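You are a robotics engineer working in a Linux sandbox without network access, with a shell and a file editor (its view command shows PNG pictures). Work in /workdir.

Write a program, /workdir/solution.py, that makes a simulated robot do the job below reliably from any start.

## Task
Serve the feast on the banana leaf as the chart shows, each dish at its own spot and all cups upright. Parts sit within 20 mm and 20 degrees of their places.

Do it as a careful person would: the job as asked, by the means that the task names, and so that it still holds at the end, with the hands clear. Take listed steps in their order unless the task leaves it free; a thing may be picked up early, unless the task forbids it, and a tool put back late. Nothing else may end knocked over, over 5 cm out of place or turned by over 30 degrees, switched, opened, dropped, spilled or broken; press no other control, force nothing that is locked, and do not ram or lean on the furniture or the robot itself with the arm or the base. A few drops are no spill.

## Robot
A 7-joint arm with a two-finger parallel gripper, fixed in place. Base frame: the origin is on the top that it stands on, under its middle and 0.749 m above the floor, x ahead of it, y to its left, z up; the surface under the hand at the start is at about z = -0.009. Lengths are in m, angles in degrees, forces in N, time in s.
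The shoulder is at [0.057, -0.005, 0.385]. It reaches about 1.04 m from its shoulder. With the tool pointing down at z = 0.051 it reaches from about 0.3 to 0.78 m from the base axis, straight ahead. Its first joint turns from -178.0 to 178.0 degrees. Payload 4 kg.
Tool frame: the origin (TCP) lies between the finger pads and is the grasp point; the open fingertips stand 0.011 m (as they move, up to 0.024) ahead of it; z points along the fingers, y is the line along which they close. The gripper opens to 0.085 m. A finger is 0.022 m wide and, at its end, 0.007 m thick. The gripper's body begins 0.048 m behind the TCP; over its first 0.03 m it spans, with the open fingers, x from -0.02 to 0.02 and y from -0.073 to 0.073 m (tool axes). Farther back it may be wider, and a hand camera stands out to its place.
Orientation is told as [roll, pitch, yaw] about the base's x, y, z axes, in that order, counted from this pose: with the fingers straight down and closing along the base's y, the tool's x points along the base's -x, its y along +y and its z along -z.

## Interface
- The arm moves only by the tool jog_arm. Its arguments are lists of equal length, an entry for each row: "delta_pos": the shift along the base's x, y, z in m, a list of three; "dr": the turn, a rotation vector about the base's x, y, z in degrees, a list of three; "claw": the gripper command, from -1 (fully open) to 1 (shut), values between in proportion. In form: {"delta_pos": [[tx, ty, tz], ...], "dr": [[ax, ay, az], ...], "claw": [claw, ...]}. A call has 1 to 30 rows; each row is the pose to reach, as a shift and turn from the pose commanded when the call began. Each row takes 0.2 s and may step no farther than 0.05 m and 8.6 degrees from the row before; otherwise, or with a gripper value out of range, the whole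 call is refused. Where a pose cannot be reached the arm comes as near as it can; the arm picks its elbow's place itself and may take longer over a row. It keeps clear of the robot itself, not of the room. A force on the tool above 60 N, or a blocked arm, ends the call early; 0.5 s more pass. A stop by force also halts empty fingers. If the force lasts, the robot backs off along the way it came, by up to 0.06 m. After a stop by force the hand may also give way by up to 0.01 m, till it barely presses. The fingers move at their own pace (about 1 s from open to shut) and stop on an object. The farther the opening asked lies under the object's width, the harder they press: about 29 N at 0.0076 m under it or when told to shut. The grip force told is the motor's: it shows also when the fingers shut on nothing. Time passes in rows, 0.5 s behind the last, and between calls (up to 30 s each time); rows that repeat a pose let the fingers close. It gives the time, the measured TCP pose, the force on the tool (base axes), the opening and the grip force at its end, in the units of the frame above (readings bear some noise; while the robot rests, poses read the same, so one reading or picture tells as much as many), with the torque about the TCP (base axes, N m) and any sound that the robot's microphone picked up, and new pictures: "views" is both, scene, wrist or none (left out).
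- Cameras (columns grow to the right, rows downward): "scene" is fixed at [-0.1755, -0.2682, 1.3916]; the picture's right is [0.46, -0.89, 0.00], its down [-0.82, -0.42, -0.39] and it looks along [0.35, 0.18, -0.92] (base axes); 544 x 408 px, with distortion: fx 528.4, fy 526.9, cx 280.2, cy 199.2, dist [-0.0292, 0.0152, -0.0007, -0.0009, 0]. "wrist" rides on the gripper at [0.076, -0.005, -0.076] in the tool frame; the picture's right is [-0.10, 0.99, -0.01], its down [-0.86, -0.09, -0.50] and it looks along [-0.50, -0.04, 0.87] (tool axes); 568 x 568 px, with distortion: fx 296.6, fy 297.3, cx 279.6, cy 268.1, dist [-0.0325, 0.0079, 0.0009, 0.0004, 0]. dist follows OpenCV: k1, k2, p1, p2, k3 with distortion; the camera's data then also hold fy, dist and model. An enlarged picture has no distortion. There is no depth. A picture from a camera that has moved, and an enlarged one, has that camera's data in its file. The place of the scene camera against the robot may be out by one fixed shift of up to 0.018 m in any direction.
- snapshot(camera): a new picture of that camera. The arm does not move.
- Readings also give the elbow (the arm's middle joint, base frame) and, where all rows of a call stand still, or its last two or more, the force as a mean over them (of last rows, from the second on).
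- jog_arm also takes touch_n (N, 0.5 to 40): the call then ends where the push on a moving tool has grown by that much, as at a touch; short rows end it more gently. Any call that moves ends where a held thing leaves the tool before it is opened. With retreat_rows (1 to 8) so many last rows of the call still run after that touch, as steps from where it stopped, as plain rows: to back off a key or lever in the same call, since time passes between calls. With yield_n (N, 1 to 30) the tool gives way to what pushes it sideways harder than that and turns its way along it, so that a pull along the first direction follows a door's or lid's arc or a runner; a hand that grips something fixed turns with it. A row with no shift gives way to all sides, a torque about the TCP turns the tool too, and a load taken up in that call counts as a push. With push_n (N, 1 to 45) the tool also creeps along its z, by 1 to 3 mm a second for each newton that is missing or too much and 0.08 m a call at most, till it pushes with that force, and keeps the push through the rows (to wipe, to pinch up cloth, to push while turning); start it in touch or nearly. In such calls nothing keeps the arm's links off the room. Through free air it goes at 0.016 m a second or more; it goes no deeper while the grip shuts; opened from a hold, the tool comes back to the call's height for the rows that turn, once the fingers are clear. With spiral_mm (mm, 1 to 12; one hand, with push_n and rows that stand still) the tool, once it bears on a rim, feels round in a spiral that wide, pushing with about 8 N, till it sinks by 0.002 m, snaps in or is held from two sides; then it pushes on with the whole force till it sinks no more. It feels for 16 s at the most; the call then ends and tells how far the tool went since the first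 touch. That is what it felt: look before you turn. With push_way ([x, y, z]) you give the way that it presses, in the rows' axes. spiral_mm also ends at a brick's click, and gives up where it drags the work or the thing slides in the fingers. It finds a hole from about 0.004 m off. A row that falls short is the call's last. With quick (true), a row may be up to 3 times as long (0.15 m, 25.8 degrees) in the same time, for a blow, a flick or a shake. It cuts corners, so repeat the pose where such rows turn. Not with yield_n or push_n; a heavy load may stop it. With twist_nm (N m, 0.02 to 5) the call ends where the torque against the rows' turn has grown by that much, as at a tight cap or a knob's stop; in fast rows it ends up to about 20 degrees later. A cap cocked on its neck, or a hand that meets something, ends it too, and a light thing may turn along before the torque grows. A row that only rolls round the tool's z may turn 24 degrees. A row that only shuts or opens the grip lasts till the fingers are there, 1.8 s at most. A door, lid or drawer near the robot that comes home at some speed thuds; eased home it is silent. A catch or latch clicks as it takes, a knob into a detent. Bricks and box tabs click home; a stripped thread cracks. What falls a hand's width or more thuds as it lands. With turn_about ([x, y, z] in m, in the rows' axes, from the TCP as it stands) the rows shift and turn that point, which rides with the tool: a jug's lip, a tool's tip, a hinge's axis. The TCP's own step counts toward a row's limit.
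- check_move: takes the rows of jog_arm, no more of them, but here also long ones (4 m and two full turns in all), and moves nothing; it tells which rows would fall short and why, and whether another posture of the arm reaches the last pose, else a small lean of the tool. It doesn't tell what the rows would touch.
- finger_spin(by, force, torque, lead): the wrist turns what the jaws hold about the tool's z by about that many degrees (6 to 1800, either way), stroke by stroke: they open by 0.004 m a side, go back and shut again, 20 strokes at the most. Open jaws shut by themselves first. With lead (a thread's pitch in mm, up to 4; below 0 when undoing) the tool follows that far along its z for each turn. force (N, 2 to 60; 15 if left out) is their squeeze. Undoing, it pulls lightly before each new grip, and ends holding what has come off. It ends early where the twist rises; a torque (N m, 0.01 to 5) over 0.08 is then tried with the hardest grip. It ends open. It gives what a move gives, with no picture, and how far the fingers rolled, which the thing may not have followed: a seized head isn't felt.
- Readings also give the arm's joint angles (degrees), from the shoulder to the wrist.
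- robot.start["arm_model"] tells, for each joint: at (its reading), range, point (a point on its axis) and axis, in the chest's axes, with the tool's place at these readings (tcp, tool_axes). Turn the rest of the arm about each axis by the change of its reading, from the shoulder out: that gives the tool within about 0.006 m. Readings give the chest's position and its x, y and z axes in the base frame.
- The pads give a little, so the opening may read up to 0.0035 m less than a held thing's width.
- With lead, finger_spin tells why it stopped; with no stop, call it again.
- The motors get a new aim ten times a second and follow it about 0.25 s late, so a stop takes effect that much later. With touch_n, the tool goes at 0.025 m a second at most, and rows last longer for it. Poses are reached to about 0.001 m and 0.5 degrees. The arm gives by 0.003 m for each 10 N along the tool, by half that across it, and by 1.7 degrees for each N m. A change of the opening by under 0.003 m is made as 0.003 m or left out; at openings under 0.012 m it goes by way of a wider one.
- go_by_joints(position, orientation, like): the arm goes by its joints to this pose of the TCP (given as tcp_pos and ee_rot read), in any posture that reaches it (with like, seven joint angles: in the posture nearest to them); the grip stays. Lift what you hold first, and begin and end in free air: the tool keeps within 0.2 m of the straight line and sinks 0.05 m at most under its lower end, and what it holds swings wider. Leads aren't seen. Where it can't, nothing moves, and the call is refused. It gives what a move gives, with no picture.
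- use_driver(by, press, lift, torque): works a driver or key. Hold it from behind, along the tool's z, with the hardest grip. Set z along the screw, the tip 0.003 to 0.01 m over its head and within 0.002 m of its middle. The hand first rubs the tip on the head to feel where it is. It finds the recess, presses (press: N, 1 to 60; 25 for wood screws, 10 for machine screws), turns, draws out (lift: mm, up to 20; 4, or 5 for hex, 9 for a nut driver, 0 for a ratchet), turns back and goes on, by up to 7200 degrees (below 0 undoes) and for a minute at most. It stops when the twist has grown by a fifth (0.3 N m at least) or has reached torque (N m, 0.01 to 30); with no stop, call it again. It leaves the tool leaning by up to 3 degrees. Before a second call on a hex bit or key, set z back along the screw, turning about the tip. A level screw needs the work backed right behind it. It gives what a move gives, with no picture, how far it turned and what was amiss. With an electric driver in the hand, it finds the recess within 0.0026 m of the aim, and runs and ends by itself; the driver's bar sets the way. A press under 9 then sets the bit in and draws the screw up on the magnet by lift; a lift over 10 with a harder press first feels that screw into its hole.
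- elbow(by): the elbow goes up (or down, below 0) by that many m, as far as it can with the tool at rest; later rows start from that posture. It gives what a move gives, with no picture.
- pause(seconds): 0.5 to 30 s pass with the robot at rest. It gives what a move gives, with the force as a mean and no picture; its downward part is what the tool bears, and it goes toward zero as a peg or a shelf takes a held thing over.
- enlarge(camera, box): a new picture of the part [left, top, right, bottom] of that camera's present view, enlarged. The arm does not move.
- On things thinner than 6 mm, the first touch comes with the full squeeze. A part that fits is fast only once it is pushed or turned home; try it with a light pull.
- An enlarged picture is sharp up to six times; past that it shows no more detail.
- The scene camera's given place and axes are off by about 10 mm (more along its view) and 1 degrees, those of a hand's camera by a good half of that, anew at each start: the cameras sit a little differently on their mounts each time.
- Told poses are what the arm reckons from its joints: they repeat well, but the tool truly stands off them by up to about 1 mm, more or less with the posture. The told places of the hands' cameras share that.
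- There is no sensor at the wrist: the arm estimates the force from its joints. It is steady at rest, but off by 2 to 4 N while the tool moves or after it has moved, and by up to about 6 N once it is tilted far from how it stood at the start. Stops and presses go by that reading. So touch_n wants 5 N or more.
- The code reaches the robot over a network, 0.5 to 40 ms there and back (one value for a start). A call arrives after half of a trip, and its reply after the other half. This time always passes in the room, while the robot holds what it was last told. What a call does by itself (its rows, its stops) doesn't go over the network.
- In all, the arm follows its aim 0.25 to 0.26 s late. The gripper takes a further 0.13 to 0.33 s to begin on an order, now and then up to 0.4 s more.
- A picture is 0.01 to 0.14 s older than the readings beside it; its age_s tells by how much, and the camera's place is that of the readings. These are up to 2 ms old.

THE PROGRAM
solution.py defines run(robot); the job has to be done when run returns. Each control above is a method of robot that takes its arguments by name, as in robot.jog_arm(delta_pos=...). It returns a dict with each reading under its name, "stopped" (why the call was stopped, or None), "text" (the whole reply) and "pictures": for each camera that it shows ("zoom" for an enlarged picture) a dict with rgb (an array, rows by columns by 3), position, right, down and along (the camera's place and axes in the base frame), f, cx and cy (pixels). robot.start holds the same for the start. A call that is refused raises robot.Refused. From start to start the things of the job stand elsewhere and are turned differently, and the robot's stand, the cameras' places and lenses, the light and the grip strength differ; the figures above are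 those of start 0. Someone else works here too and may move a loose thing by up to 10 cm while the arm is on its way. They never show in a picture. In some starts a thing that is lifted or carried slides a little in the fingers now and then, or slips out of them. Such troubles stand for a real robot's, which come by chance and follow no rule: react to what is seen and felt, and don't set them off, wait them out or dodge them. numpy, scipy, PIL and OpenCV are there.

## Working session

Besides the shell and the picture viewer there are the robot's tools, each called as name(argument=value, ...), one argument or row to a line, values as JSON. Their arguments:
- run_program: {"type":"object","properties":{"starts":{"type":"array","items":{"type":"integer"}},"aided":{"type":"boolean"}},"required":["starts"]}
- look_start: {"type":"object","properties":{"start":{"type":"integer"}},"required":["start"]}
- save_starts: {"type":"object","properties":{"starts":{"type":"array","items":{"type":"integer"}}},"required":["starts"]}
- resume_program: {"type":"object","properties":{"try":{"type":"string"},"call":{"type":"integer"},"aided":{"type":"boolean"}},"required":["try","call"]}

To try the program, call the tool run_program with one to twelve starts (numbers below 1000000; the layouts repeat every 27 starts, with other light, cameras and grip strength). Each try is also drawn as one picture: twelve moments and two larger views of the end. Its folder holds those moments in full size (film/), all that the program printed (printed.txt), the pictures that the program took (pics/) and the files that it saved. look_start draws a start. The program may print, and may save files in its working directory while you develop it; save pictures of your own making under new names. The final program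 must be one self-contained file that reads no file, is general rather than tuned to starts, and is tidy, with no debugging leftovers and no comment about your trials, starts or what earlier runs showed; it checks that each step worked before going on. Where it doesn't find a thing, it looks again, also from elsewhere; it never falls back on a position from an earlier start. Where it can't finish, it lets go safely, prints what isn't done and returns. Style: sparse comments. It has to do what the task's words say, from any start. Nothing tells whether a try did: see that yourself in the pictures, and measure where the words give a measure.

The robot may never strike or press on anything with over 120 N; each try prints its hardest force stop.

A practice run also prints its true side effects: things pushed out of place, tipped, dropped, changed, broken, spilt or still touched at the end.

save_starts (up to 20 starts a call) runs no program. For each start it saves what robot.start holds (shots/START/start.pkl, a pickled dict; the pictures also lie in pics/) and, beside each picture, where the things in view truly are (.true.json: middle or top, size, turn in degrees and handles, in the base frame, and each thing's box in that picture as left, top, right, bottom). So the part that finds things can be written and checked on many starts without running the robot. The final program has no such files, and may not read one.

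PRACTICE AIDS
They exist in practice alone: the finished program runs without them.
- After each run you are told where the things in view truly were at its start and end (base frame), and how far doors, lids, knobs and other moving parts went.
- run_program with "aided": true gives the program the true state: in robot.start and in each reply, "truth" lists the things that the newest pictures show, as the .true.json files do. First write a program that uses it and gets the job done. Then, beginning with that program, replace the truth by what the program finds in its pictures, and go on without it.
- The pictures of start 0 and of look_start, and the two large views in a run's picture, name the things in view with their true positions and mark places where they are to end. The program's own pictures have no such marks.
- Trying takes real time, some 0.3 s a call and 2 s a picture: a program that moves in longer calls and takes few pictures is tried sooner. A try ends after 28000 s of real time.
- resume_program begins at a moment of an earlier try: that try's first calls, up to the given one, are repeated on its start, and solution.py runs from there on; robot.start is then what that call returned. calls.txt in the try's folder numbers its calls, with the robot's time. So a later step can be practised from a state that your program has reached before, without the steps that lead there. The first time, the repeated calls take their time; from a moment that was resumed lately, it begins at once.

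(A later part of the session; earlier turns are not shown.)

run_program(
  starts=[812,813,817,818,819,823,824,829,830,831,832,833],
)

```text
start 812: the program ran to its end; ended at 1042 s after 478 calls; force stops 0; side effects: none; picture: runs/044_start812/film.png
truly, at the start (base frame, m): thoran cup middle [0.521, -0.171, 0.017], turned 115.0 degrees; curd relish cup middle [0.303, 0.339, 0.019], turned -13.0 degrees; beetroot relish cup middle [0.522, 0.1, 0.019], turned -87.0 degrees; avial cup middle [0.054, 0.313, 0.017], turned -25.0 degrees; fried bean cup middle [0.36, -0.154, 0.017], turned 161.0 degrees; pumpkin curry cup middle [0.7, 0.038, 0.017], turned 59.0 degrees; ginger pickle cup middle [-0.056, 0.324, 0.015], turned 18.0 degrees; mango pickle cup middle [0.585, -0.072, 0.015], turned 110.0 degrees; lime pickle cup middle [-0.005, 0.36, 0.015], turned 61.0 degrees; jaggery payasam tumbler middle [0.182, 0.406, 0.03], turned 5.0 degrees; milk payasam tumbler middle [0.423, 0.065, 0.031], turned 156.0 degrees; red rice mound middle [0.169, 0.472, 0.021], turned 43.0 degrees; red rice mound middle [0.326, 0.209, 0.023], turned -132.0 degrees; small pappadam middle [0.141, 0.343, 0.012], turned -18.0 degrees; rice fritter middle [0.433, -0.033, 0.017], turned -165.0 degrees; jaggery banana chunk middle [0.112, 0.429, 0.012], turned -171.0 degrees
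truly, at the end (base frame, m): thoran cup middle [0.477, 0.138, 0.019], turned 152.0 degrees; curd relish cup middle [0.4, 0.238, 0.019], turned -30.0 degrees; beetroot relish cup middle [0.439, 0.187, 0.019], turned -79.0 degrees; avial cup middle [0.517, 0.09, 0.019], turned -113.0 degrees; fried bean cup middle [0.428, 0.1, 0.019], turned -159.0 degrees; pumpkin curry cup middle [0.468, 0.05, 0.019], turned 42.0 degrees; ginger pickle cup middle [0.313, 0.315, 0.016], turned -87.0 degrees; mango pickle cup middle [0.363, 0.281, 0.016], turned 151.0 degrees; lime pickle cup middle [0.32, 0.248, 0.016], turned 1.0 degrees; jaggery payasam tumbler middle [0.387, -0.014, 0.031], turned -69.0 degrees; milk payasam tumbler middle [0.348, 0.036, 0.031], turned 154.0 degrees; red rice mound middle [0.28, 0.156, 0.023], turned -63.0 degrees; red rice mound middle [0.322, 0.105, 0.023], turned -151.0 degrees; small pappadam middle [0.225, 0.196, 0.014], turned -93.0 degrees; rice fritter middle [0.367, 0.17, 0.018], turned -127.0 degrees; jaggery banana chunk middle [0.261, 0.315, 0.014], turned 130.0 degrees
The rice did not lift; looking for it again.
The feast is served.

start 813: the program ran to its end; ended at 841 s after 383 calls; force stops 0; side effects: none; picture: runs/044_start813/film.png
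truly, at the start (base frame, m): thoran cup middle [0.306, 0.251, 0.023], turned 100.0 degrees; curd relish cup middle [0.182, -0.232, 0.023], turned 128.0 degrees; beetroot relish cup middle [0.385, 0.182, 0.023], turned -103.0 degrees; avial cup middle [0.455, -0.489, 0.023], turned 154.0 degrees; fried bean cup middle [0.542, -0.312, 0.023], turned 17.0 degrees; pumpkin curry cup middle [0.384, 0.259, 0.023], turned 102.0 degrees; ginger pickle cup middle [0.202, 0.233, 0.02], turned -171.0 degrees; mango pickle cup middle [0.329, -0.246, 0.022], turned 52.0 degrees; lime pickle cup middle [0.29, 0.343, 0.02], turned 85.0 degrees; jaggery payasam tumbler middle [0.438, 0.046, 0.038], turned -137.0 degrees; milk payasam tumbler middle [0.331, -0.502, 0.036], turned -153.0 degrees; red rice mound middle [0.446, 0.33, 0.027], turned -47.0 degrees; red rice mound middle [0.3, 0.183, 0.027], turned -173.0 degrees; small pappadam middle [0.314, -0.4, 0.017], turned 35.0 degrees; rice fritter middle [0.418, -0.389, 0.022], turned 123.0 degrees; jaggery banana chunk middle [0.443, 0.244, 0.017], turned -153.0 degrees
truly, at the end (base frame, m): thoran cup middle [0.457, -0.184, 0.025], turned 20.0 degrees; curd relish cup middle [0.449, -0.047, 0.025], turned -87.0 degrees; beetroot relish cup middle [0.453, -0.116, 0.025], turned -100.0 degrees; avial cup middle [0.458, -0.253, 0.025], turned 164.0 degrees; fried bean cup middle [0.387, -0.188, 0.025], turned 94.0 degrees; pumpkin curry cup middle [0.389, -0.256, 0.025], turned 22.0 degrees; ginger pickle cup middle [0.423, 0.074, 0.022], turned 143.0 degrees; mango pickle cup middle [0.446, 0.015, 0.022], turned 80.0 degrees; lime pickle cup middle [0.386, 0.013, 0.022], turned 39.0 degrees; jaggery payasam tumbler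 middle [0.276, -0.262, 0.038], turned 158.0 degrees; milk payasam tumbler middle [0.273, -0.193, 0.038], turned -128.0 degrees; red rice mound middle [0.295, -0.114, 0.029], turned -113.0 degrees; red rice mound middle [0.291, -0.04, 0.029], turned 121.0 degrees; small pappadam middle [0.269, 0.03, 0.019], turned 144.0 degrees; rice fritter middle [0.376, -0.085, 0.024], turned 154.0 degrees; jaggery banana chunk middle [0.377, 0.113, 0.019], turned -178.0 degrees
The feast is served.

start 817: the program ran to its end; ended at 993 s after 454 calls; force stops 0; side effects: none; picture: runs/044_start817/film.png
truly, at the start (base frame, m): thoran cup middle [0.179, -0.213, 0.02], turned -36.0 degrees; curd relish cup middle [0.712, 0.078, 0.02], turned 48.0 degrees; beetroot relish cup middle [0.232, -0.06, 0.022], turned 59.0 degrees; avial cup middle [0.169, -0.122, 0.02], turned 55.0 degrees; fried bean cup middle [0.642, 0.145, 0.02], turned 38.0 degrees; pumpkin curry cup middle [0.781, 0.135, 0.02], turned 63.0 degrees; ginger pickle cup middle [0.643, 0.336, 0.017], turned -44.0 degrees; mango pickle cup middle [0.31, -0.099, 0.019], turned -154.0 degrees; lime pickle cup middle [0.728, 0.262, 0.017], turned -156.0 degrees; jaggery payasam tumbler middle [0.858, 0.163, 0.034], turned -165.0 degrees; milk payasam tumbler middle [0.293, -0.418, 0.034], turned 51.0 degrees; red rice mound middle [0.655, 0.0, 0.026], turned -163.0 degrees; red rice mound middle [0.71, 0.182, 0.023], turned 134.0 degrees; small pappadam middle [0.351, -0.268, 0.016], turned 19.0 degrees; rice fritter middle [0.228, -0.282, 0.019], turned 20.0 degrees; jaggery banana chunk middle [0.59, 0.12, 0.015], turned 145.0 degrees
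truly, at the end (base frame, m): thoran cup middle [0.438, -0.202, 0.022], turned 66.0 degrees; curd relish cup middle [0.548, -0.113, 0.022], turned 55.0 degrees; beetroot relish cup middle [0.491, -0.157, 0.022], turned -99.0 degrees; avial cup middle [0.384, -0.249, 0.022], turned -163.0 degrees; fried bean cup middle [0.394, -0.145, 0.022], turned 2.0 degrees; pumpkin curry cup middle [0.338, -0.19, 0.022], turned 91.0 degrees; ginger pickle cup middle [0.634, -0.015, 0.019], turned -82.0 degrees; mango pickle cup middle [0.601, -0.071, 0.019], turned -114.0 degrees; lime pickle cup middle [0.561, -0.022, 0.019], turned -162.0 degrees; jaggery payasam tumbler middle [0.264, -0.098, 0.036], turned -147.0 degrees; milk payasam tumbler middle [0.319, -0.054, 0.036], turned 103.0 degrees; red rice mound middle [0.456, 0.025, 0.026], turned -157.0 degrees; red rice mound middle [0.4, -0.023, 0.026], turned 59.0 degrees; small pappadam middle [0.503, 0.086, 0.016], turned 102.0 degrees; rice fritter middle [0.473, -0.074, 0.021], turned 71.0 degrees; jaggery banana chunk middle [0.638, 0.045, 0.015], turned -141.0 degrees
The banana slipped out; looking for it again.
The thoran did not lift; looking for it again.
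The feast is served.

start 818: the program ran to its end; ended at 836 s after 380 calls; force stops 0; side effects: none; picture: runs/044_start818/film.png
truly, at the start (base frame, m): thoran cup middle [0.275, 0.494, 0.022], turned -46.0 degrees; curd relish cup middle [0.263, -0.13, 0.02], turned 94.0 degrees; beetroot relish cup middle [0.198, -0.064, 0.02], turned -112.0 degrees; avial cup middle [0.53, -0.035, 0.02], turned 20.0 degrees; fried bean cup middle [0.327, 0.554, 0.02], turned 154.0 degrees; pumpkin curry cup middle [0.402, 0.657, 0.02], turned 40.0 degrees; ginger pickle cup middle [0.232, 0.692, 0.017], turned 80.0 degrees; mango pickle cup middle [0.485, -0.084, 0.017], turned -98.0 degrees; lime pickle cup middle [0.187, 0.644, 0.017], turned 140.0 degrees; jaggery payasam tumbler middle [0.448, 0.608, 0.033], turned 144.0 degrees; milk payasam tumbler middle [0.29, 0.116, 0.035], turned -87.0 degrees; red rice mound middle [0.334, 0.315, 0.026], turned -176.0 degrees; red rice mound middle [0.327, 0.411, 0.026], turned -1.0 degrees; small pappadam middle [0.155, 0.131, 0.014], turned 78.0 degrees; rice fritter middle [0.327, -0.031, 0.019], turned 18.0 degrees; jaggery banana chunk middle [0.117, 0.696, 0.014], turned 88.0 degrees
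truly, at the end (base frame, m): thoran cup middle [0.434, 0.184, 0.022], turned -83.0 degrees; curd relish cup middle [0.42, 0.32, 0.022], turned -43.0 degrees; beetroot relish cup middle [0.427, 0.251, 0.022], turned 31.0 degrees; avial cup middle [0.44, 0.114, 0.022], turned 46.0 degrees; fried bean cup middle [0.364, 0.177, 0.022], turned 116.0 degrees; pumpkin curry cup middle [0.37, 0.108, 0.022], turned 43.0 degrees; ginger pickle cup middle [0.388, 0.441, 0.019], turned 28.0 degrees; mango pickle cup middle [0.414, 0.383, 0.019], turned -55.0 degrees; lime pickle cup middle [0.354, 0.378, 0.019], turned 119.0 degrees; jaggery payasam tumbler middle [0.256, 0.097, 0.035], turned 66.0 degrees; milk payasam tumbler middle [0.25, 0.165, 0.035], turned -66.0 degrees; red rice mound middle [0.269, 0.247, 0.026], turned 152.0 degrees; red rice mound middle [0.26, 0.319, 0.026], turned 28.0 degrees; small pappadam middle [0.236, 0.389, 0.016], turned 177.0 degrees; rice fritter middle [0.349, 0.278, 0.021], turned 50.0 degrees; jaggery banana chunk middle [0.34, 0.477, 0.016], turned 95.0 degrees
The feast is served.

start 819: the program ran to its end; ended at 978 s after 410 calls; force stops 0; side effects: none; picture: runs/044_start819/film.png
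truly, at the start (base frame, m): thoran cup middle [0.347, 0.29, 0.025], turned -148.0 degrees; curd relish cup middle [0.214, 0.187, 0.025], turned 72.0 degrees; beetroot relish cup middle [0.566, -0.332, 0.025], turned -94.0 degrees; avial cup middle [0.294, 0.202, 0.025], turned -25.0 degrees; fried bean cup middle [0.255, -0.23, 0.027], turned -25.0 degrees; pumpkin curry cup middle [0.408, 0.2, 0.025], turned -147.0 degrees; ginger pickle cup middle [0.309, -0.312, 0.022], turned 121.0 degrees; mango pickle cup middle [0.456, -0.357, 0.022], turned -117.0 degrees; lime pickle cup middle [0.134, 0.338, 0.022], turned -53.0 degrees; jaggery payasam tumbler middle [0.307, 0.129, 0.041], turned 66.0 degrees; milk payasam tumbler middle [0.417, -0.549, 0.022], turned -180.0 degrees; red rice mound middle [0.34, -0.445, 0.029], turned 81.0 degrees; red rice mound middle [0.274, 0.267, 0.029], turned -122.0 degrees; rice fritter middle [0.404, 0.069, 0.026], turned -31.0 degrees; jaggery banana chunk middle [0.202, 0.298, 0.019], turned 162.0 degrees; jaggery banana chunk middle [0.53, -0.45, 0.019], turned -34.0 degrees
truly, at the end (base frame, m): thoran cup middle [0.448, -0.159, 0.027], turned 148.0 degrees; curd relish cup middle [0.436, -0.021, 0.027], turned -84.0 degrees; beetroot relish cup middle [0.442, -0.091, 0.027], turned -76.0 degrees; avial cup middle [0.453, -0.227, 0.027], turned -79.0 degrees; fried bean cup middle [0.378, -0.164, 0.027], turned -5.0 degrees; pumpkin curry cup middle [0.384, -0.232, 0.027], turned 155.0 degrees; ginger pickle cup middle [0.405, 0.1, 0.024], turned -133.0 degrees; mango pickle cup middle [0.431, 0.043, 0.024], turned -91.0 degrees; lime pickle cup middle [0.371, 0.039, 0.024], turned -131.0 degrees; jaggery payasam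 tumbler middle [0.27, -0.241, 0.041], turned -6.0 degrees; milk payasam tumbler middle [0.262, -0.177, 0.041], turned 162.0 degrees; red rice mound middle [0.282, -0.093, 0.031], turned 116.0 degrees; red rice mound middle [0.278, -0.022, 0.031], turned 175.0 degrees; small pappadam middle [0.252, 0.052, 0.021], turned -3.0 degrees; rice fritter middle [0.364, -0.059, 0.026], turned -58.0 degrees; jaggery banana chunk middle [0.358, 0.139, 0.021], turned 94.0 degrees
The feast is served.

start 823: the program ran to its end; ended at 892 s after 395 calls; force stops 0; side effects: none; picture: runs/044_start823/film.png
truly, at the start (base frame, m): thoran cup middle [0.285, 0.352, 0.018], turned 27.0 degrees; curd relish cup middle [0.216, 0.194, 0.018], turned -137.0 degrees; beetroot relish cup middle [0.274, 0.128, 0.018], turned 172.0 degrees; avial cup middle [0.772, -0.059, 0.018], turned 63.0 degrees; fried bean cup middle [0.587, -0.36, 0.006], turned -31.0 degrees; pumpkin curry cup middle [0.328, 0.216, 0.018], turned -165.0 degrees; ginger pickle cup middle [0.806, -0.184, 0.015], turned -16.0 degrees; mango pickle cup middle [0.157, 0.094, 0.015], turned -140.0 degrees; lime pickle cup middle [0.635, -0.208, 0.015], turned 7.0 degrees; jaggery payasam tumbler middle [0.239, 0.255, 0.031], turned -169.0 degrees; milk payasam tumbler middle [0.856, -0.098, 0.031], turned -3.0 degrees; red rice mound middle [0.388, 0.074, 0.023], turned -3.0 degrees; red rice mound middle [0.736, -0.229, 0.021], turned -28.0 degrees; small pappadam middle [0.887, -0.238, 0.001], turned -26.0 degrees; rice fritter middle [0.416, 0.2, 0.018], turned -119.0 degrees; jaggery banana chunk middle [0.31, 0.298, 0.011], turned -12.0 degrees
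truly, at the end (base frame, m): thoran cup middle [0.642, 0.004, 0.02], turned -31.0 degrees; curd relish cup middle [0.541, 0.09, 0.02], turned -10.0 degrees; beetroot relish cup middle [0.59, 0.049, 0.02], turned 115.0 degrees; avial cup middle [0.693, -0.04, 0.02], turned 16.0 degrees; fried bean cup middle [0.597, -0.049, 0.02], turned 20.0 degrees; pumpkin curry cup middle [0.649, -0.094, 0.02], turned 150.0 degrees; ginger pickle cup middle [0.436, 0.153, 0.017], turned 1.0 degrees; mango pickle cup middle [0.494, 0.131, 0.017], turned 16.0 degrees; lime pickle cup middle [0.453, 0.086, 0.017], turned 51.0 degrees; jaggery payasam tumbler middle [0.576, -0.178, 0.033], turned 116.0 degrees; milk payasam tumbler middle [0.524, -0.133, 0.033], turned -7.0 degrees; red rice mound middle [0.429, -0.017, 0.023], turned -15.0 degrees; red rice mound middle [0.483, -0.064, 0.023], turned -16.0 degrees; small pappadam middle [0.362, 0.015, 0.014], turned 144.0 degrees; rice fritter middle [0.517, 0.013, 0.019], turned -147.0 degrees; jaggery banana chunk middle [0.377, 0.146, 0.013], turned -40.0 degrees
The lime slipped out; looking for it again.
The feast is served.

start 824: the program ran to its end; ended at 878 s after 398 calls; force stops 0; side effects: none; picture: runs/044_start824/film.png
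truly, at the start (base frame, m): thoran cup middle [0.022, 0.52, 0.019], turned -5.0 degrees; curd relish cup middle [0.423, -0.046, 0.019], turned 11.0 degrees; beetroot relish cup middle [0.004, 0.406, 0.019], turned -15.0 degrees; avial cup middle [0.224, 0.009, 0.019], turned 82.0 degrees; fried bean cup middle [-0.013, 0.587, 0.019], turned 59.0 degrees; pumpkin curry cup middle [0.549, 0.151, 0.019], turned -25.0 degrees; ginger pickle cup middle [-0.085, 0.464, 0.015], turned 110.0 degrees; mango pickle cup middle [-0.204, 0.392, 0.015], turned -3.0 degrees; lime pickle cup middle [0.366, 0.0, 0.015], turned -25.0 degrees; jaggery payasam tumbler middle [0.094, 0.569, 0.032], turned -2.0 degrees; milk payasam tumbler middle [0.464, -0.111, 0.032], turned 13.0 degrees; red rice mound middle [-0.077, 0.366, 0.022], turned 126.0 degrees; red rice mound middle [0.202, 0.341, 0.024], turned -120.0 degrees; small pappadam middle [0.334, 0.181, 0.015], turned 1.0 degrees; rice fritter middle [0.507, 0.042, 0.017], turned 139.0 degrees; jaggery banana chunk middle [-0.154, 0.34, 0.012], turned -119.0 degrees
truly, at the end (base frame, m): thoran cup middle [0.358, 0.236, 0.021], turned 13.0 degrees; curd relish cup middle [0.261, 0.331, 0.021], turned 92.0 degrees; beetroot relish cup middle [0.308, 0.282, 0.021], turned -88.0 degrees; avial cup middle [0.406, 0.187, 0.021], turned 39.0 degrees; fried bean cup middle [0.309, 0.187, 0.021], turned 2.0 degrees; pumpkin curry cup middle [0.359, 0.139, 0.021], turned -22.0 degrees; ginger pickle cup middle [0.158, 0.403, 0.017], turned 45.0 degrees; mango pickle cup middle [0.214, 0.377, 0.017], turned -63.0 degrees; lime pickle cup middle [0.172, 0.332, 0.017], turned 52.0 degrees; jaggery payasam tumbler middle [0.278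, 0.058, 0.034], turned -71.0 degrees; milk payasam tumbler middle [0.23, 0.106, 0.034], turned 45.0 degrees; red rice mound middle [0.14, 0.228, 0.024], turned 90.0 degrees; red rice mound middle [0.193, 0.178, 0.024], turned -117.0 degrees; small pappadam middle [0.075, 0.266, 0.015], turned 49.0 degrees; rice fritter middle [0.232, 0.254, 0.02], turned -175.0 degrees; jaggery banana chunk middle [0.098, 0.399, 0.014], turned -134.0 degrees
The feast is served.

start 829: the program ran to its end; ended at 1677 s after 614 calls; force stops 0; side effects: none; picture: runs/044_start829/film.png
truly, at the start (base frame, m): thoran cup middle [0.421, 0.083, 0.021], turned -179.0 degrees; curd relish cup middle [0.532, 0.06, 0.02], turned 66.0 degrees; beetroot relish cup middle [0.288, -0.342, 0.022], turned 157.0 degrees; avial cup middle [0.065, -0.245, 0.02], turned 49.0 degrees; fried bean cup middle [0.042, -0.313, 0.02], turned -30.0 degrees; pumpkin curry cup middle [0.607, 0.103, 0.02], turned -50.0 degrees; ginger pickle cup middle [0.141, -0.356, 0.017], turned 21.0 degrees; mango pickle cup middle [0.192, -0.215, 0.019], turned -83.0 degrees; lime pickle cup middle [0.443, 0.286, 0.017], turned -9.0 degrees; jaggery payasam tumbler middle [0.519, -0.017, 0.034], turned -36.0 degrees; milk payasam tumbler middle [-0.025, -0.277, 0.033], turned 76.0 degrees; red rice mound middle [0.423, 0.23, 0.024], turned 176.0 degrees; red rice mound middle [0.498, 0.175, 0.024], turned 63.0 degrees; small pappadam middle [0.185, -0.489, 0.015], turned -172.0 degrees; rice fritter middle [0.716, 0.164, 0.008], turned 172.0 degrees; jaggery banana chunk middle [0.624, 0.157, 0.014], turned -50.0 degrees
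truly, at the end (base frame, m): thoran cup middle [0.333, -0.261, 0.021], turned 155.0 degrees; curd relish cup middle [0.416, -0.159, 0.022], turned 54.0 degrees; beetroot relish cup middle [0.375, -0.211, 0.022], turned 180.0 degrees; avial cup middle [0.294, -0.314, 0.02], turned -4.0 degrees; fried bean cup middle [0.276, -0.219, 0.02], turned 26.0 degrees; pumpkin curry cup middle [0.241, -0.272, 0.02], turned -59.0 degrees; ginger pickle cup middle [0.467, -0.056, 0.019], turned 48.0 degrees; mango pickle cup middle [0.451, -0.111, 0.019], turned -70.0 degrees; lime pickle cup middle [0.409, -0.075, 0.019], turned -165.0 degrees; jaggery payasam tumbler middle [0.156, -0.202, 0.033], turned -111.0 degrees; milk payasam tumbler middle [0.195, -0.151, 0.033], turned 126.0 degrees; red rice mound middle [0.263, -0.11, 0.025], turned 116.0 degrees; red rice mound middle [0.307, -0.055, 0.025], turned 32.0 degrees; small pappadam middle [0.336, 0.01, 0.017], turned -89.0 degrees; rice fritter middle [0.341, -0.14, 0.021], turned 132.0 degrees; jaggery banana chunk middle [0.467, 0.002, 0.016], turned -129.0 degrees
The feast is served.

start 830: the program ran to its end; ended at 1116 s after 478 calls; force stops 0; side effects: none; picture: runs/044_start830/film.png
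truly, at the start (base frame, m): thoran cup middle [0.224, 0.432, 0.024], turned 170.0 degrees; curd relish cup middle [0.115, 0.418, 0.024], turned 0.0 degrees; beetroot relish cup middle [0.638, 0.14, 0.024], turned 58.0 degrees; avial cup middle [0.569, -0.126, 0.024], turned -108.0 degrees; fried bean cup middle [0.393, -0.067, 0.024], turned 97.0 degrees; pumpkin curry cup middle [0.1, 0.327, 0.024], turned -119.0 degrees; ginger pickle cup middle [0.678, 0.024, 0.021], turned 67.0 degrees; mango pickle cup middle [0.128, 0.528, 0.021], turned -11.0 degrees; lime pickle cup middle [0.501, -0.06, 0.021], turned 48.0 degrees; jaggery payasam tumbler middle [0.164, 0.293, 0.038], turned -79.0 degrees; milk payasam tumbler middle [0.627, -0.179, 0.024], turned 148.0 degrees; red rice mound middle [-0.112, 0.269, 0.021], turned -164.0 degrees; red rice mound middle [0.349, 0.226, 0.029], turned 58.0 degrees; small pappadam middle [0.485, -0.214, 0.018], turned -16.0 degrees; rice fritter middle [0.034, 0.254, 0.023], turned -68.0 degrees; jaggery banana chunk middle [-0.073, 0.375, 0.018], turned -93.0 degrees
truly, at the end (base frame, m): thoran cup middle [0.455, 0.177, 0.025], turned 131.0 degrees; curd relish cup middle [0.363, 0.257, 0.025], turned -46.0 degrees; beetroot relish cup middle [0.408, 0.218, 0.025], turned 76.0 degrees; avial cup middle [0.501, 0.135, 0.025], turned -74.0 degrees; fried bean cup middle [0.415, 0.131, 0.025], turned 130.0 degrees; pumpkin curry cup middle [0.461, 0.091, 0.025], turned 175.0 degrees; ginger pickle cup middle [0.268, 0.315, 0.023], turned 117.0 degrees; mango pickle cup middle [0.32, 0.295, 0.023], turned -51.0 degrees; lime pickle cup middle [0.284, 0.254, 0.023], turned 121.0 degrees; jaggery payasam tumbler middle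 [0.393, 0.013, 0.038], turned -147.0 degrees; milk payasam tumbler middle [0.347, 0.051, 0.038], turned -177.0 degrees; red rice mound middle [0.262, 0.157, 0.029], turned 65.0 degrees; red rice mound middle [0.31, 0.117, 0.029], turned 51.0 degrees; small pappadam middle [0.199, 0.189, 0.02], turned 51.0 degrees; rice fritter middle [0.342, 0.188, 0.025], turned -109.0 degrees; jaggery banana chunk middle [0.214, 0.31, 0.02], turned -131.0 degrees
The rice did not lift; looking for it again.
The rice slipped out; looking for it again.
The feast is served.

start 831: the program ran to its end; ended at 962 s after 443 calls; force stops 0; side effects: none; picture: runs/044_start831/film.png
truly, at the start (base frame, m): thoran cup middle [0.33, 0.116, 0.028], turned -114.0 degrees; curd relish cup middle [0.493, -0.392, 0.026], turned -91.0 degrees; beetroot relish cup middle [0.448, 0.154, 0.026], turned -93.0 degrees; avial cup middle [0.544, -0.311, 0.026], turned 128.0 degrees; fried bean cup middle [0.403, 0.213, 0.026], turned 116.0 degrees; pumpkin curry cup middle [0.326, 0.234, 0.026], turned 124.0 degrees; ginger pickle cup middle [0.337, 0.306, 0.023], turned 61.0 degrees; mango pickle cup middle [0.406, -0.408, 0.023], turned -51.0 degrees; lime pickle cup middle [0.176, 0.278, 0.023], turned 148.0 degrees; jaggery payasam tumbler middle [0.226, 0.255, 0.039], turned 13.0 degrees; milk payasam tumbler middle [0.153, -0.46, 0.027], turned -140.0 degrees; red rice mound middle [0.419, 0.017, 0.031], turned -118.0 degrees; red rice mound middle [0.333, -0.44, 0.029], turned 72.0 degrees; small pappadam middle [0.191, -0.241, 0.02], turned 144.0 degrees; rice fritter middle [0.256, -0.346, 0.025], turned 163.0 degrees; jaggery banana chunk middle [0.468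, 0.241, 0.02], turned -114.0 degrees
truly, at the end (base frame, m): thoran cup middle [0.458, -0.185, 0.028], turned -154.0 degrees; curd relish cup middle [0.456, -0.054, 0.028], turned -78.0 degrees; beetroot relish cup middle [0.456, -0.119, 0.028], turned -153.0 degrees; avial cup middle [0.46, -0.25, 0.028], turned 101.0 degrees; fried bean cup middle [0.391, -0.186, 0.028], turned 62.0 degrees; pumpkin curry cup middle [0.393, -0.252, 0.028], turned 37.0 degrees; ginger pickle cup middle [0.434, 0.062, 0.025], turned 31.0 degrees; mango pickle cup middle [0.454, 0.006, 0.025], turned -55.0 degrees; lime pickle cup middle [0.397, 0.007, 0.025], turned 83.0 degrees; jaggery payasam tumbler middle [0.284, -0.254, 0.041], turned -75.0 degrees; milk payasam tumbler middle [0.281, -0.188, 0.041], turned -100.0 degrees; red rice mound middle [0.303, -0.043, 0.031], turned -104.0 degrees; red rice mound middle [0.305, -0.113, 0.031], turned 104.0 degrees; small pappadam middle [0.285, 0.027, 0.022], turned -145.0 degrees; rice fritter middle [0.384, -0.087, 0.027], turned -150.0 degrees; jaggery banana chunk middle [0.391, 0.102, 0.022], turned -178.0 degrees
The rice slipped out; looking for it again.
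The feast is served.

start 832: the program ran to its end; ended at 950 s after 441 calls; force stops 0; side effects: none; picture: runs/044_start832/film.png
truly, at the start (base frame, m): thoran cup middle [0.43, 0.04, 0.024], turned 48.0 degrees; curd relish cup middle [0.55, 0.014, 0.024], turned -27.0 degrees; beetroot relish cup middle [0.274, -0.358, 0.027], turned 139.0 degrees; avial cup middle [0.067, -0.43, 0.024], turned -110.0 degrees; fried bean cup middle [0.387, 0.094, 0.024], turned -68.0 degrees; pumpkin curry cup middle [-0.024, -0.32, 0.024], turned -141.0 degrees; ginger pickle cup middle [0.529, 0.132, 0.021], turned -114.0 degrees; mango pickle cup middle [0.457, 0.206, 0.021], turned 173.0 degrees; lime pickle cup middle [0.085, -0.491, 0.021], turned 127.0 degrees; jaggery payasam tumbler middle [-0.012, -0.458, 0.038], turned -138.0 degrees; milk payasam tumbler middle [0.494, 0.088, 0.038], turned 14.0 degrees; red rice mound middle [0.671, 0.041, 0.028], turned 151.0 degrees; red rice mound middle [0.422, -0.181, 0.03], turned 175.0 degrees; small pappadam middle [0.15, -0.236, 0.021], turned -96.0 degrees; rice fritter middle [0.087, -0.344, 0.023], turned -93.0 degrees; jaggery banana chunk middle [0.405, 0.256, 0.007], turned 83.0 degrees
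truly, at the end (base frame, m): thoran cup middle [0.302, -0.347, 0.026], turned -38.0 degrees; curd relish cup middle [0.39, -0.244, 0.026], turned -112.0 degrees; beetroot relish cup middle [0.346, -0.297, 0.026], turned 129.0 degrees; avial cup middle [0.258, -0.399, 0.026], turned 160.0 degrees; fried bean cup middle [0.249, -0.301, 0.026], turned -138.0 degrees; pumpkin curry cup middle [0.204, -0.354, 0.026], turned -101.0 degrees; ginger pickle cup middle [0.453, -0.138, 0.023], turned -150.0 degrees; mango pickle cup middle [0.431, -0.196, 0.023], turned 115.0 degrees; lime pickle cup middle [0.384, -0.157, 0.023], turned -138.0 degrees; jaggery payasam tumbler middle [0.117, -0.282, 0.04], turned -124.0 degrees; milk payasam tumbler middle [0.163, -0.229, 0.04], turned -64.0 degrees; red rice mound middle [0.232, -0.187, 0.03], turned 156.0 degrees; red rice mound middle [0.279, -0.133, 0.03], turned 149.0 degrees; small pappadam middle [0.311, -0.064, 0.021], turned -62.0 degrees; rice fritter middle [0.31, -0.221, 0.025], turned -41.0 degrees; jaggery banana chunk middle [0.444, -0.08, 0.02], turned -39.0 degrees
The rice did not lift; looking for it again.
The milk payasam did not lift; looking for it again.
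The feast is served.

start 833: the program ran to its end; ended at 867 s after 383 calls; force stops 0; side effects: none; picture: runs/044_start833/film.png
truly, at the start (base frame, m): thoran cup middle [0.28, 0.276, 0.022], turned 70.0 degrees; curd relish cup middle [0.304, 0.184, 0.022], turned 170.0 degrees; beetroot relish cup middle [0.525, -0.313, 0.022], turned -87.0 degrees; avial cup middle [0.355, 0.274, 0.022], turned -160.0 degrees; fried bean cup middle [0.403, 0.213, 0.022], turned 68.0 degrees; pumpkin curry cup middle [0.3, -0.394, 0.022], turned 17.0 degrees; ginger pickle cup middle [0.412, -0.409, 0.019], turned -30.0 degrees; mango pickle cup middle [0.272, -0.286, 0.021], turned -110.0 degrees; lime pickle cup middle [0.167, 0.309, 0.019], turned 139.0 degrees; jaggery payasam tumbler middle [0.344, -0.463, 0.035], turned 57.0 degrees; milk payasam tumbler middle [0.428, 0.346, 0.035], turned 19.0 degrees; red rice mound middle [0.389, 0.09, 0.027], turned 16.0 degrees; red rice mound middle [0.179, -0.318, 0.025], turned 169.0 degrees; small pappadam middle [0.164, -0.233, 0.016], turned 66.0 degrees; rice fritter middle [0.201, 0.226, 0.021], turned -156.0 degrees; jaggery banana chunk middle [0.344, 0.35, 0.016], turned -2.0 degrees
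truly, at the end (base frame, m): thoran cup middle [0.438, -0.169, 0.024], turned -26.0 degrees; curd relish cup middle [0.432, -0.031, 0.024], turned 137.0 degrees; beetroot relish cup middle [0.434, -0.102, 0.024], turned -116.0 degrees; avial cup middle [0.441, -0.238, 0.024], turned 174.0 degrees; fried bean cup middle [0.368, -0.172, 0.024], turned 14.0 degrees; pumpkin curry cup middle [0.371, -0.241, 0.024], turned 35.0 degrees; ginger pickle cup middle [0.405, 0.091, 0.021], turned 31.0 degrees; mango pickle cup middle [0.427, 0.034, 0.021], turned -2.0 degrees; lime pickle cup middle [0.368, 0.031, 0.021], turned 66.0 degrees; jaggery payasam tumbler middle [0.257, -0.246, 0.037], turned 61.0 degrees; milk payasam tumbler middle [0.253, -0.178, 0.037], turned -59.0 degrees; red rice mound middle [0.272, -0.025, 0.027], turned -40.0 degrees; red rice mound middle [0.276, -0.097, 0.027], turned -142.0 degrees; small pappadam middle [0.251, 0.048, 0.018], turned 145.0 degrees; rice fritter middle [0.358, -0.068, 0.023], turned 131.0 degrees; jaggery banana chunk middle [0.36, 0.131, 0.018], turned 3.0 degrees
The feast is served.
```

```bash
cd /workdir && ls runs | tail -20 && cat runs/044_start829/printed.txt | head -20 && ls runs/044_start829 && cat tmp/ends2.py
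```

```text
041_start354
041_start359
041_start364
041_start365
041_start371
041_start372
042_start371
043_start371
044_start812
044_start813
044_start817
044_start818
044_start819
044_start823
044_start824
044_start829
044_start830
044_start831
044_start832
044_start833
The feast is served.
calls.txt
film
film.png
pics
printed.txt
solution.py
import sys,glob
from PIL import Image,ImageDraw
runs=sys.argv[3:];k=int(sys.argv[2])
W=Image.new('RGB',(4*440,440*((len(runs)+3)//4)))
for i,r in enumerate(runs):
    f=sorted(glob.glob('/workdir/runs/%s/pics/*_wrist.png'%r))[k]
    im=Image.open(f).convert('RGB').resize((440,440),Image.LANCZOS);ImageDraw.Draw(im).text((5,5),r+' '+f.split('/')[-1],fill=(255,0,0))
    W.paste(im,(440*(i%4),440*(i//4)))
W.save(sys.argv[1])
```

View /workdir/runs/044_start829/film.png

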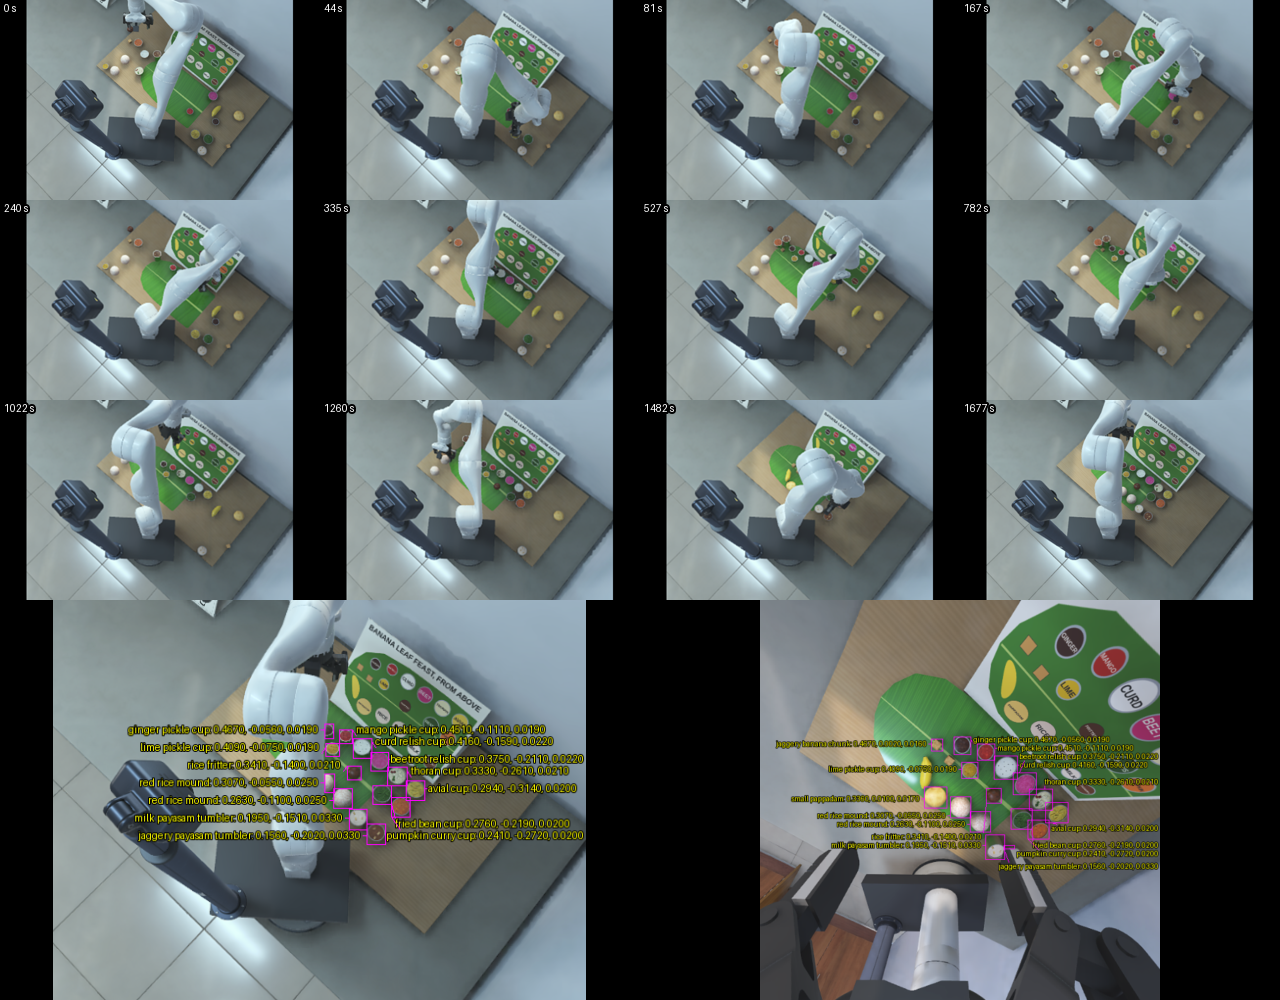

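```bash
cd /workdir && ls runs/044_start829/film && python3 - <<'E'
from PIL import Image
import glob
f=sorted(glob.glob('runs/044_start829/film/*'))
ims=[Image.open(x).convert('RGB') for x in f[2:6]]
print(ims[0].size)
w,h=ims[0].size
W=Image.new('RGB',(2*w,2*h))
for i,im in enumerate(ims): W.paste(im,(w*(i%2),h*(i//2)))
W.save('tmp/l1.png')
E
python3 tmp/ends2.py tmp/e1.png -3 $(cd runs; ls -d 044_*)
```

```text
00_0s.png
01_44s.png
02_81s.png
03_167s.png
04_240s.png
05_335s.png
06_527s.png
07_782s.png
08_1022s.png
09_1260s.png
10_1482s.png
11_1677s.png
(640, 400)
```

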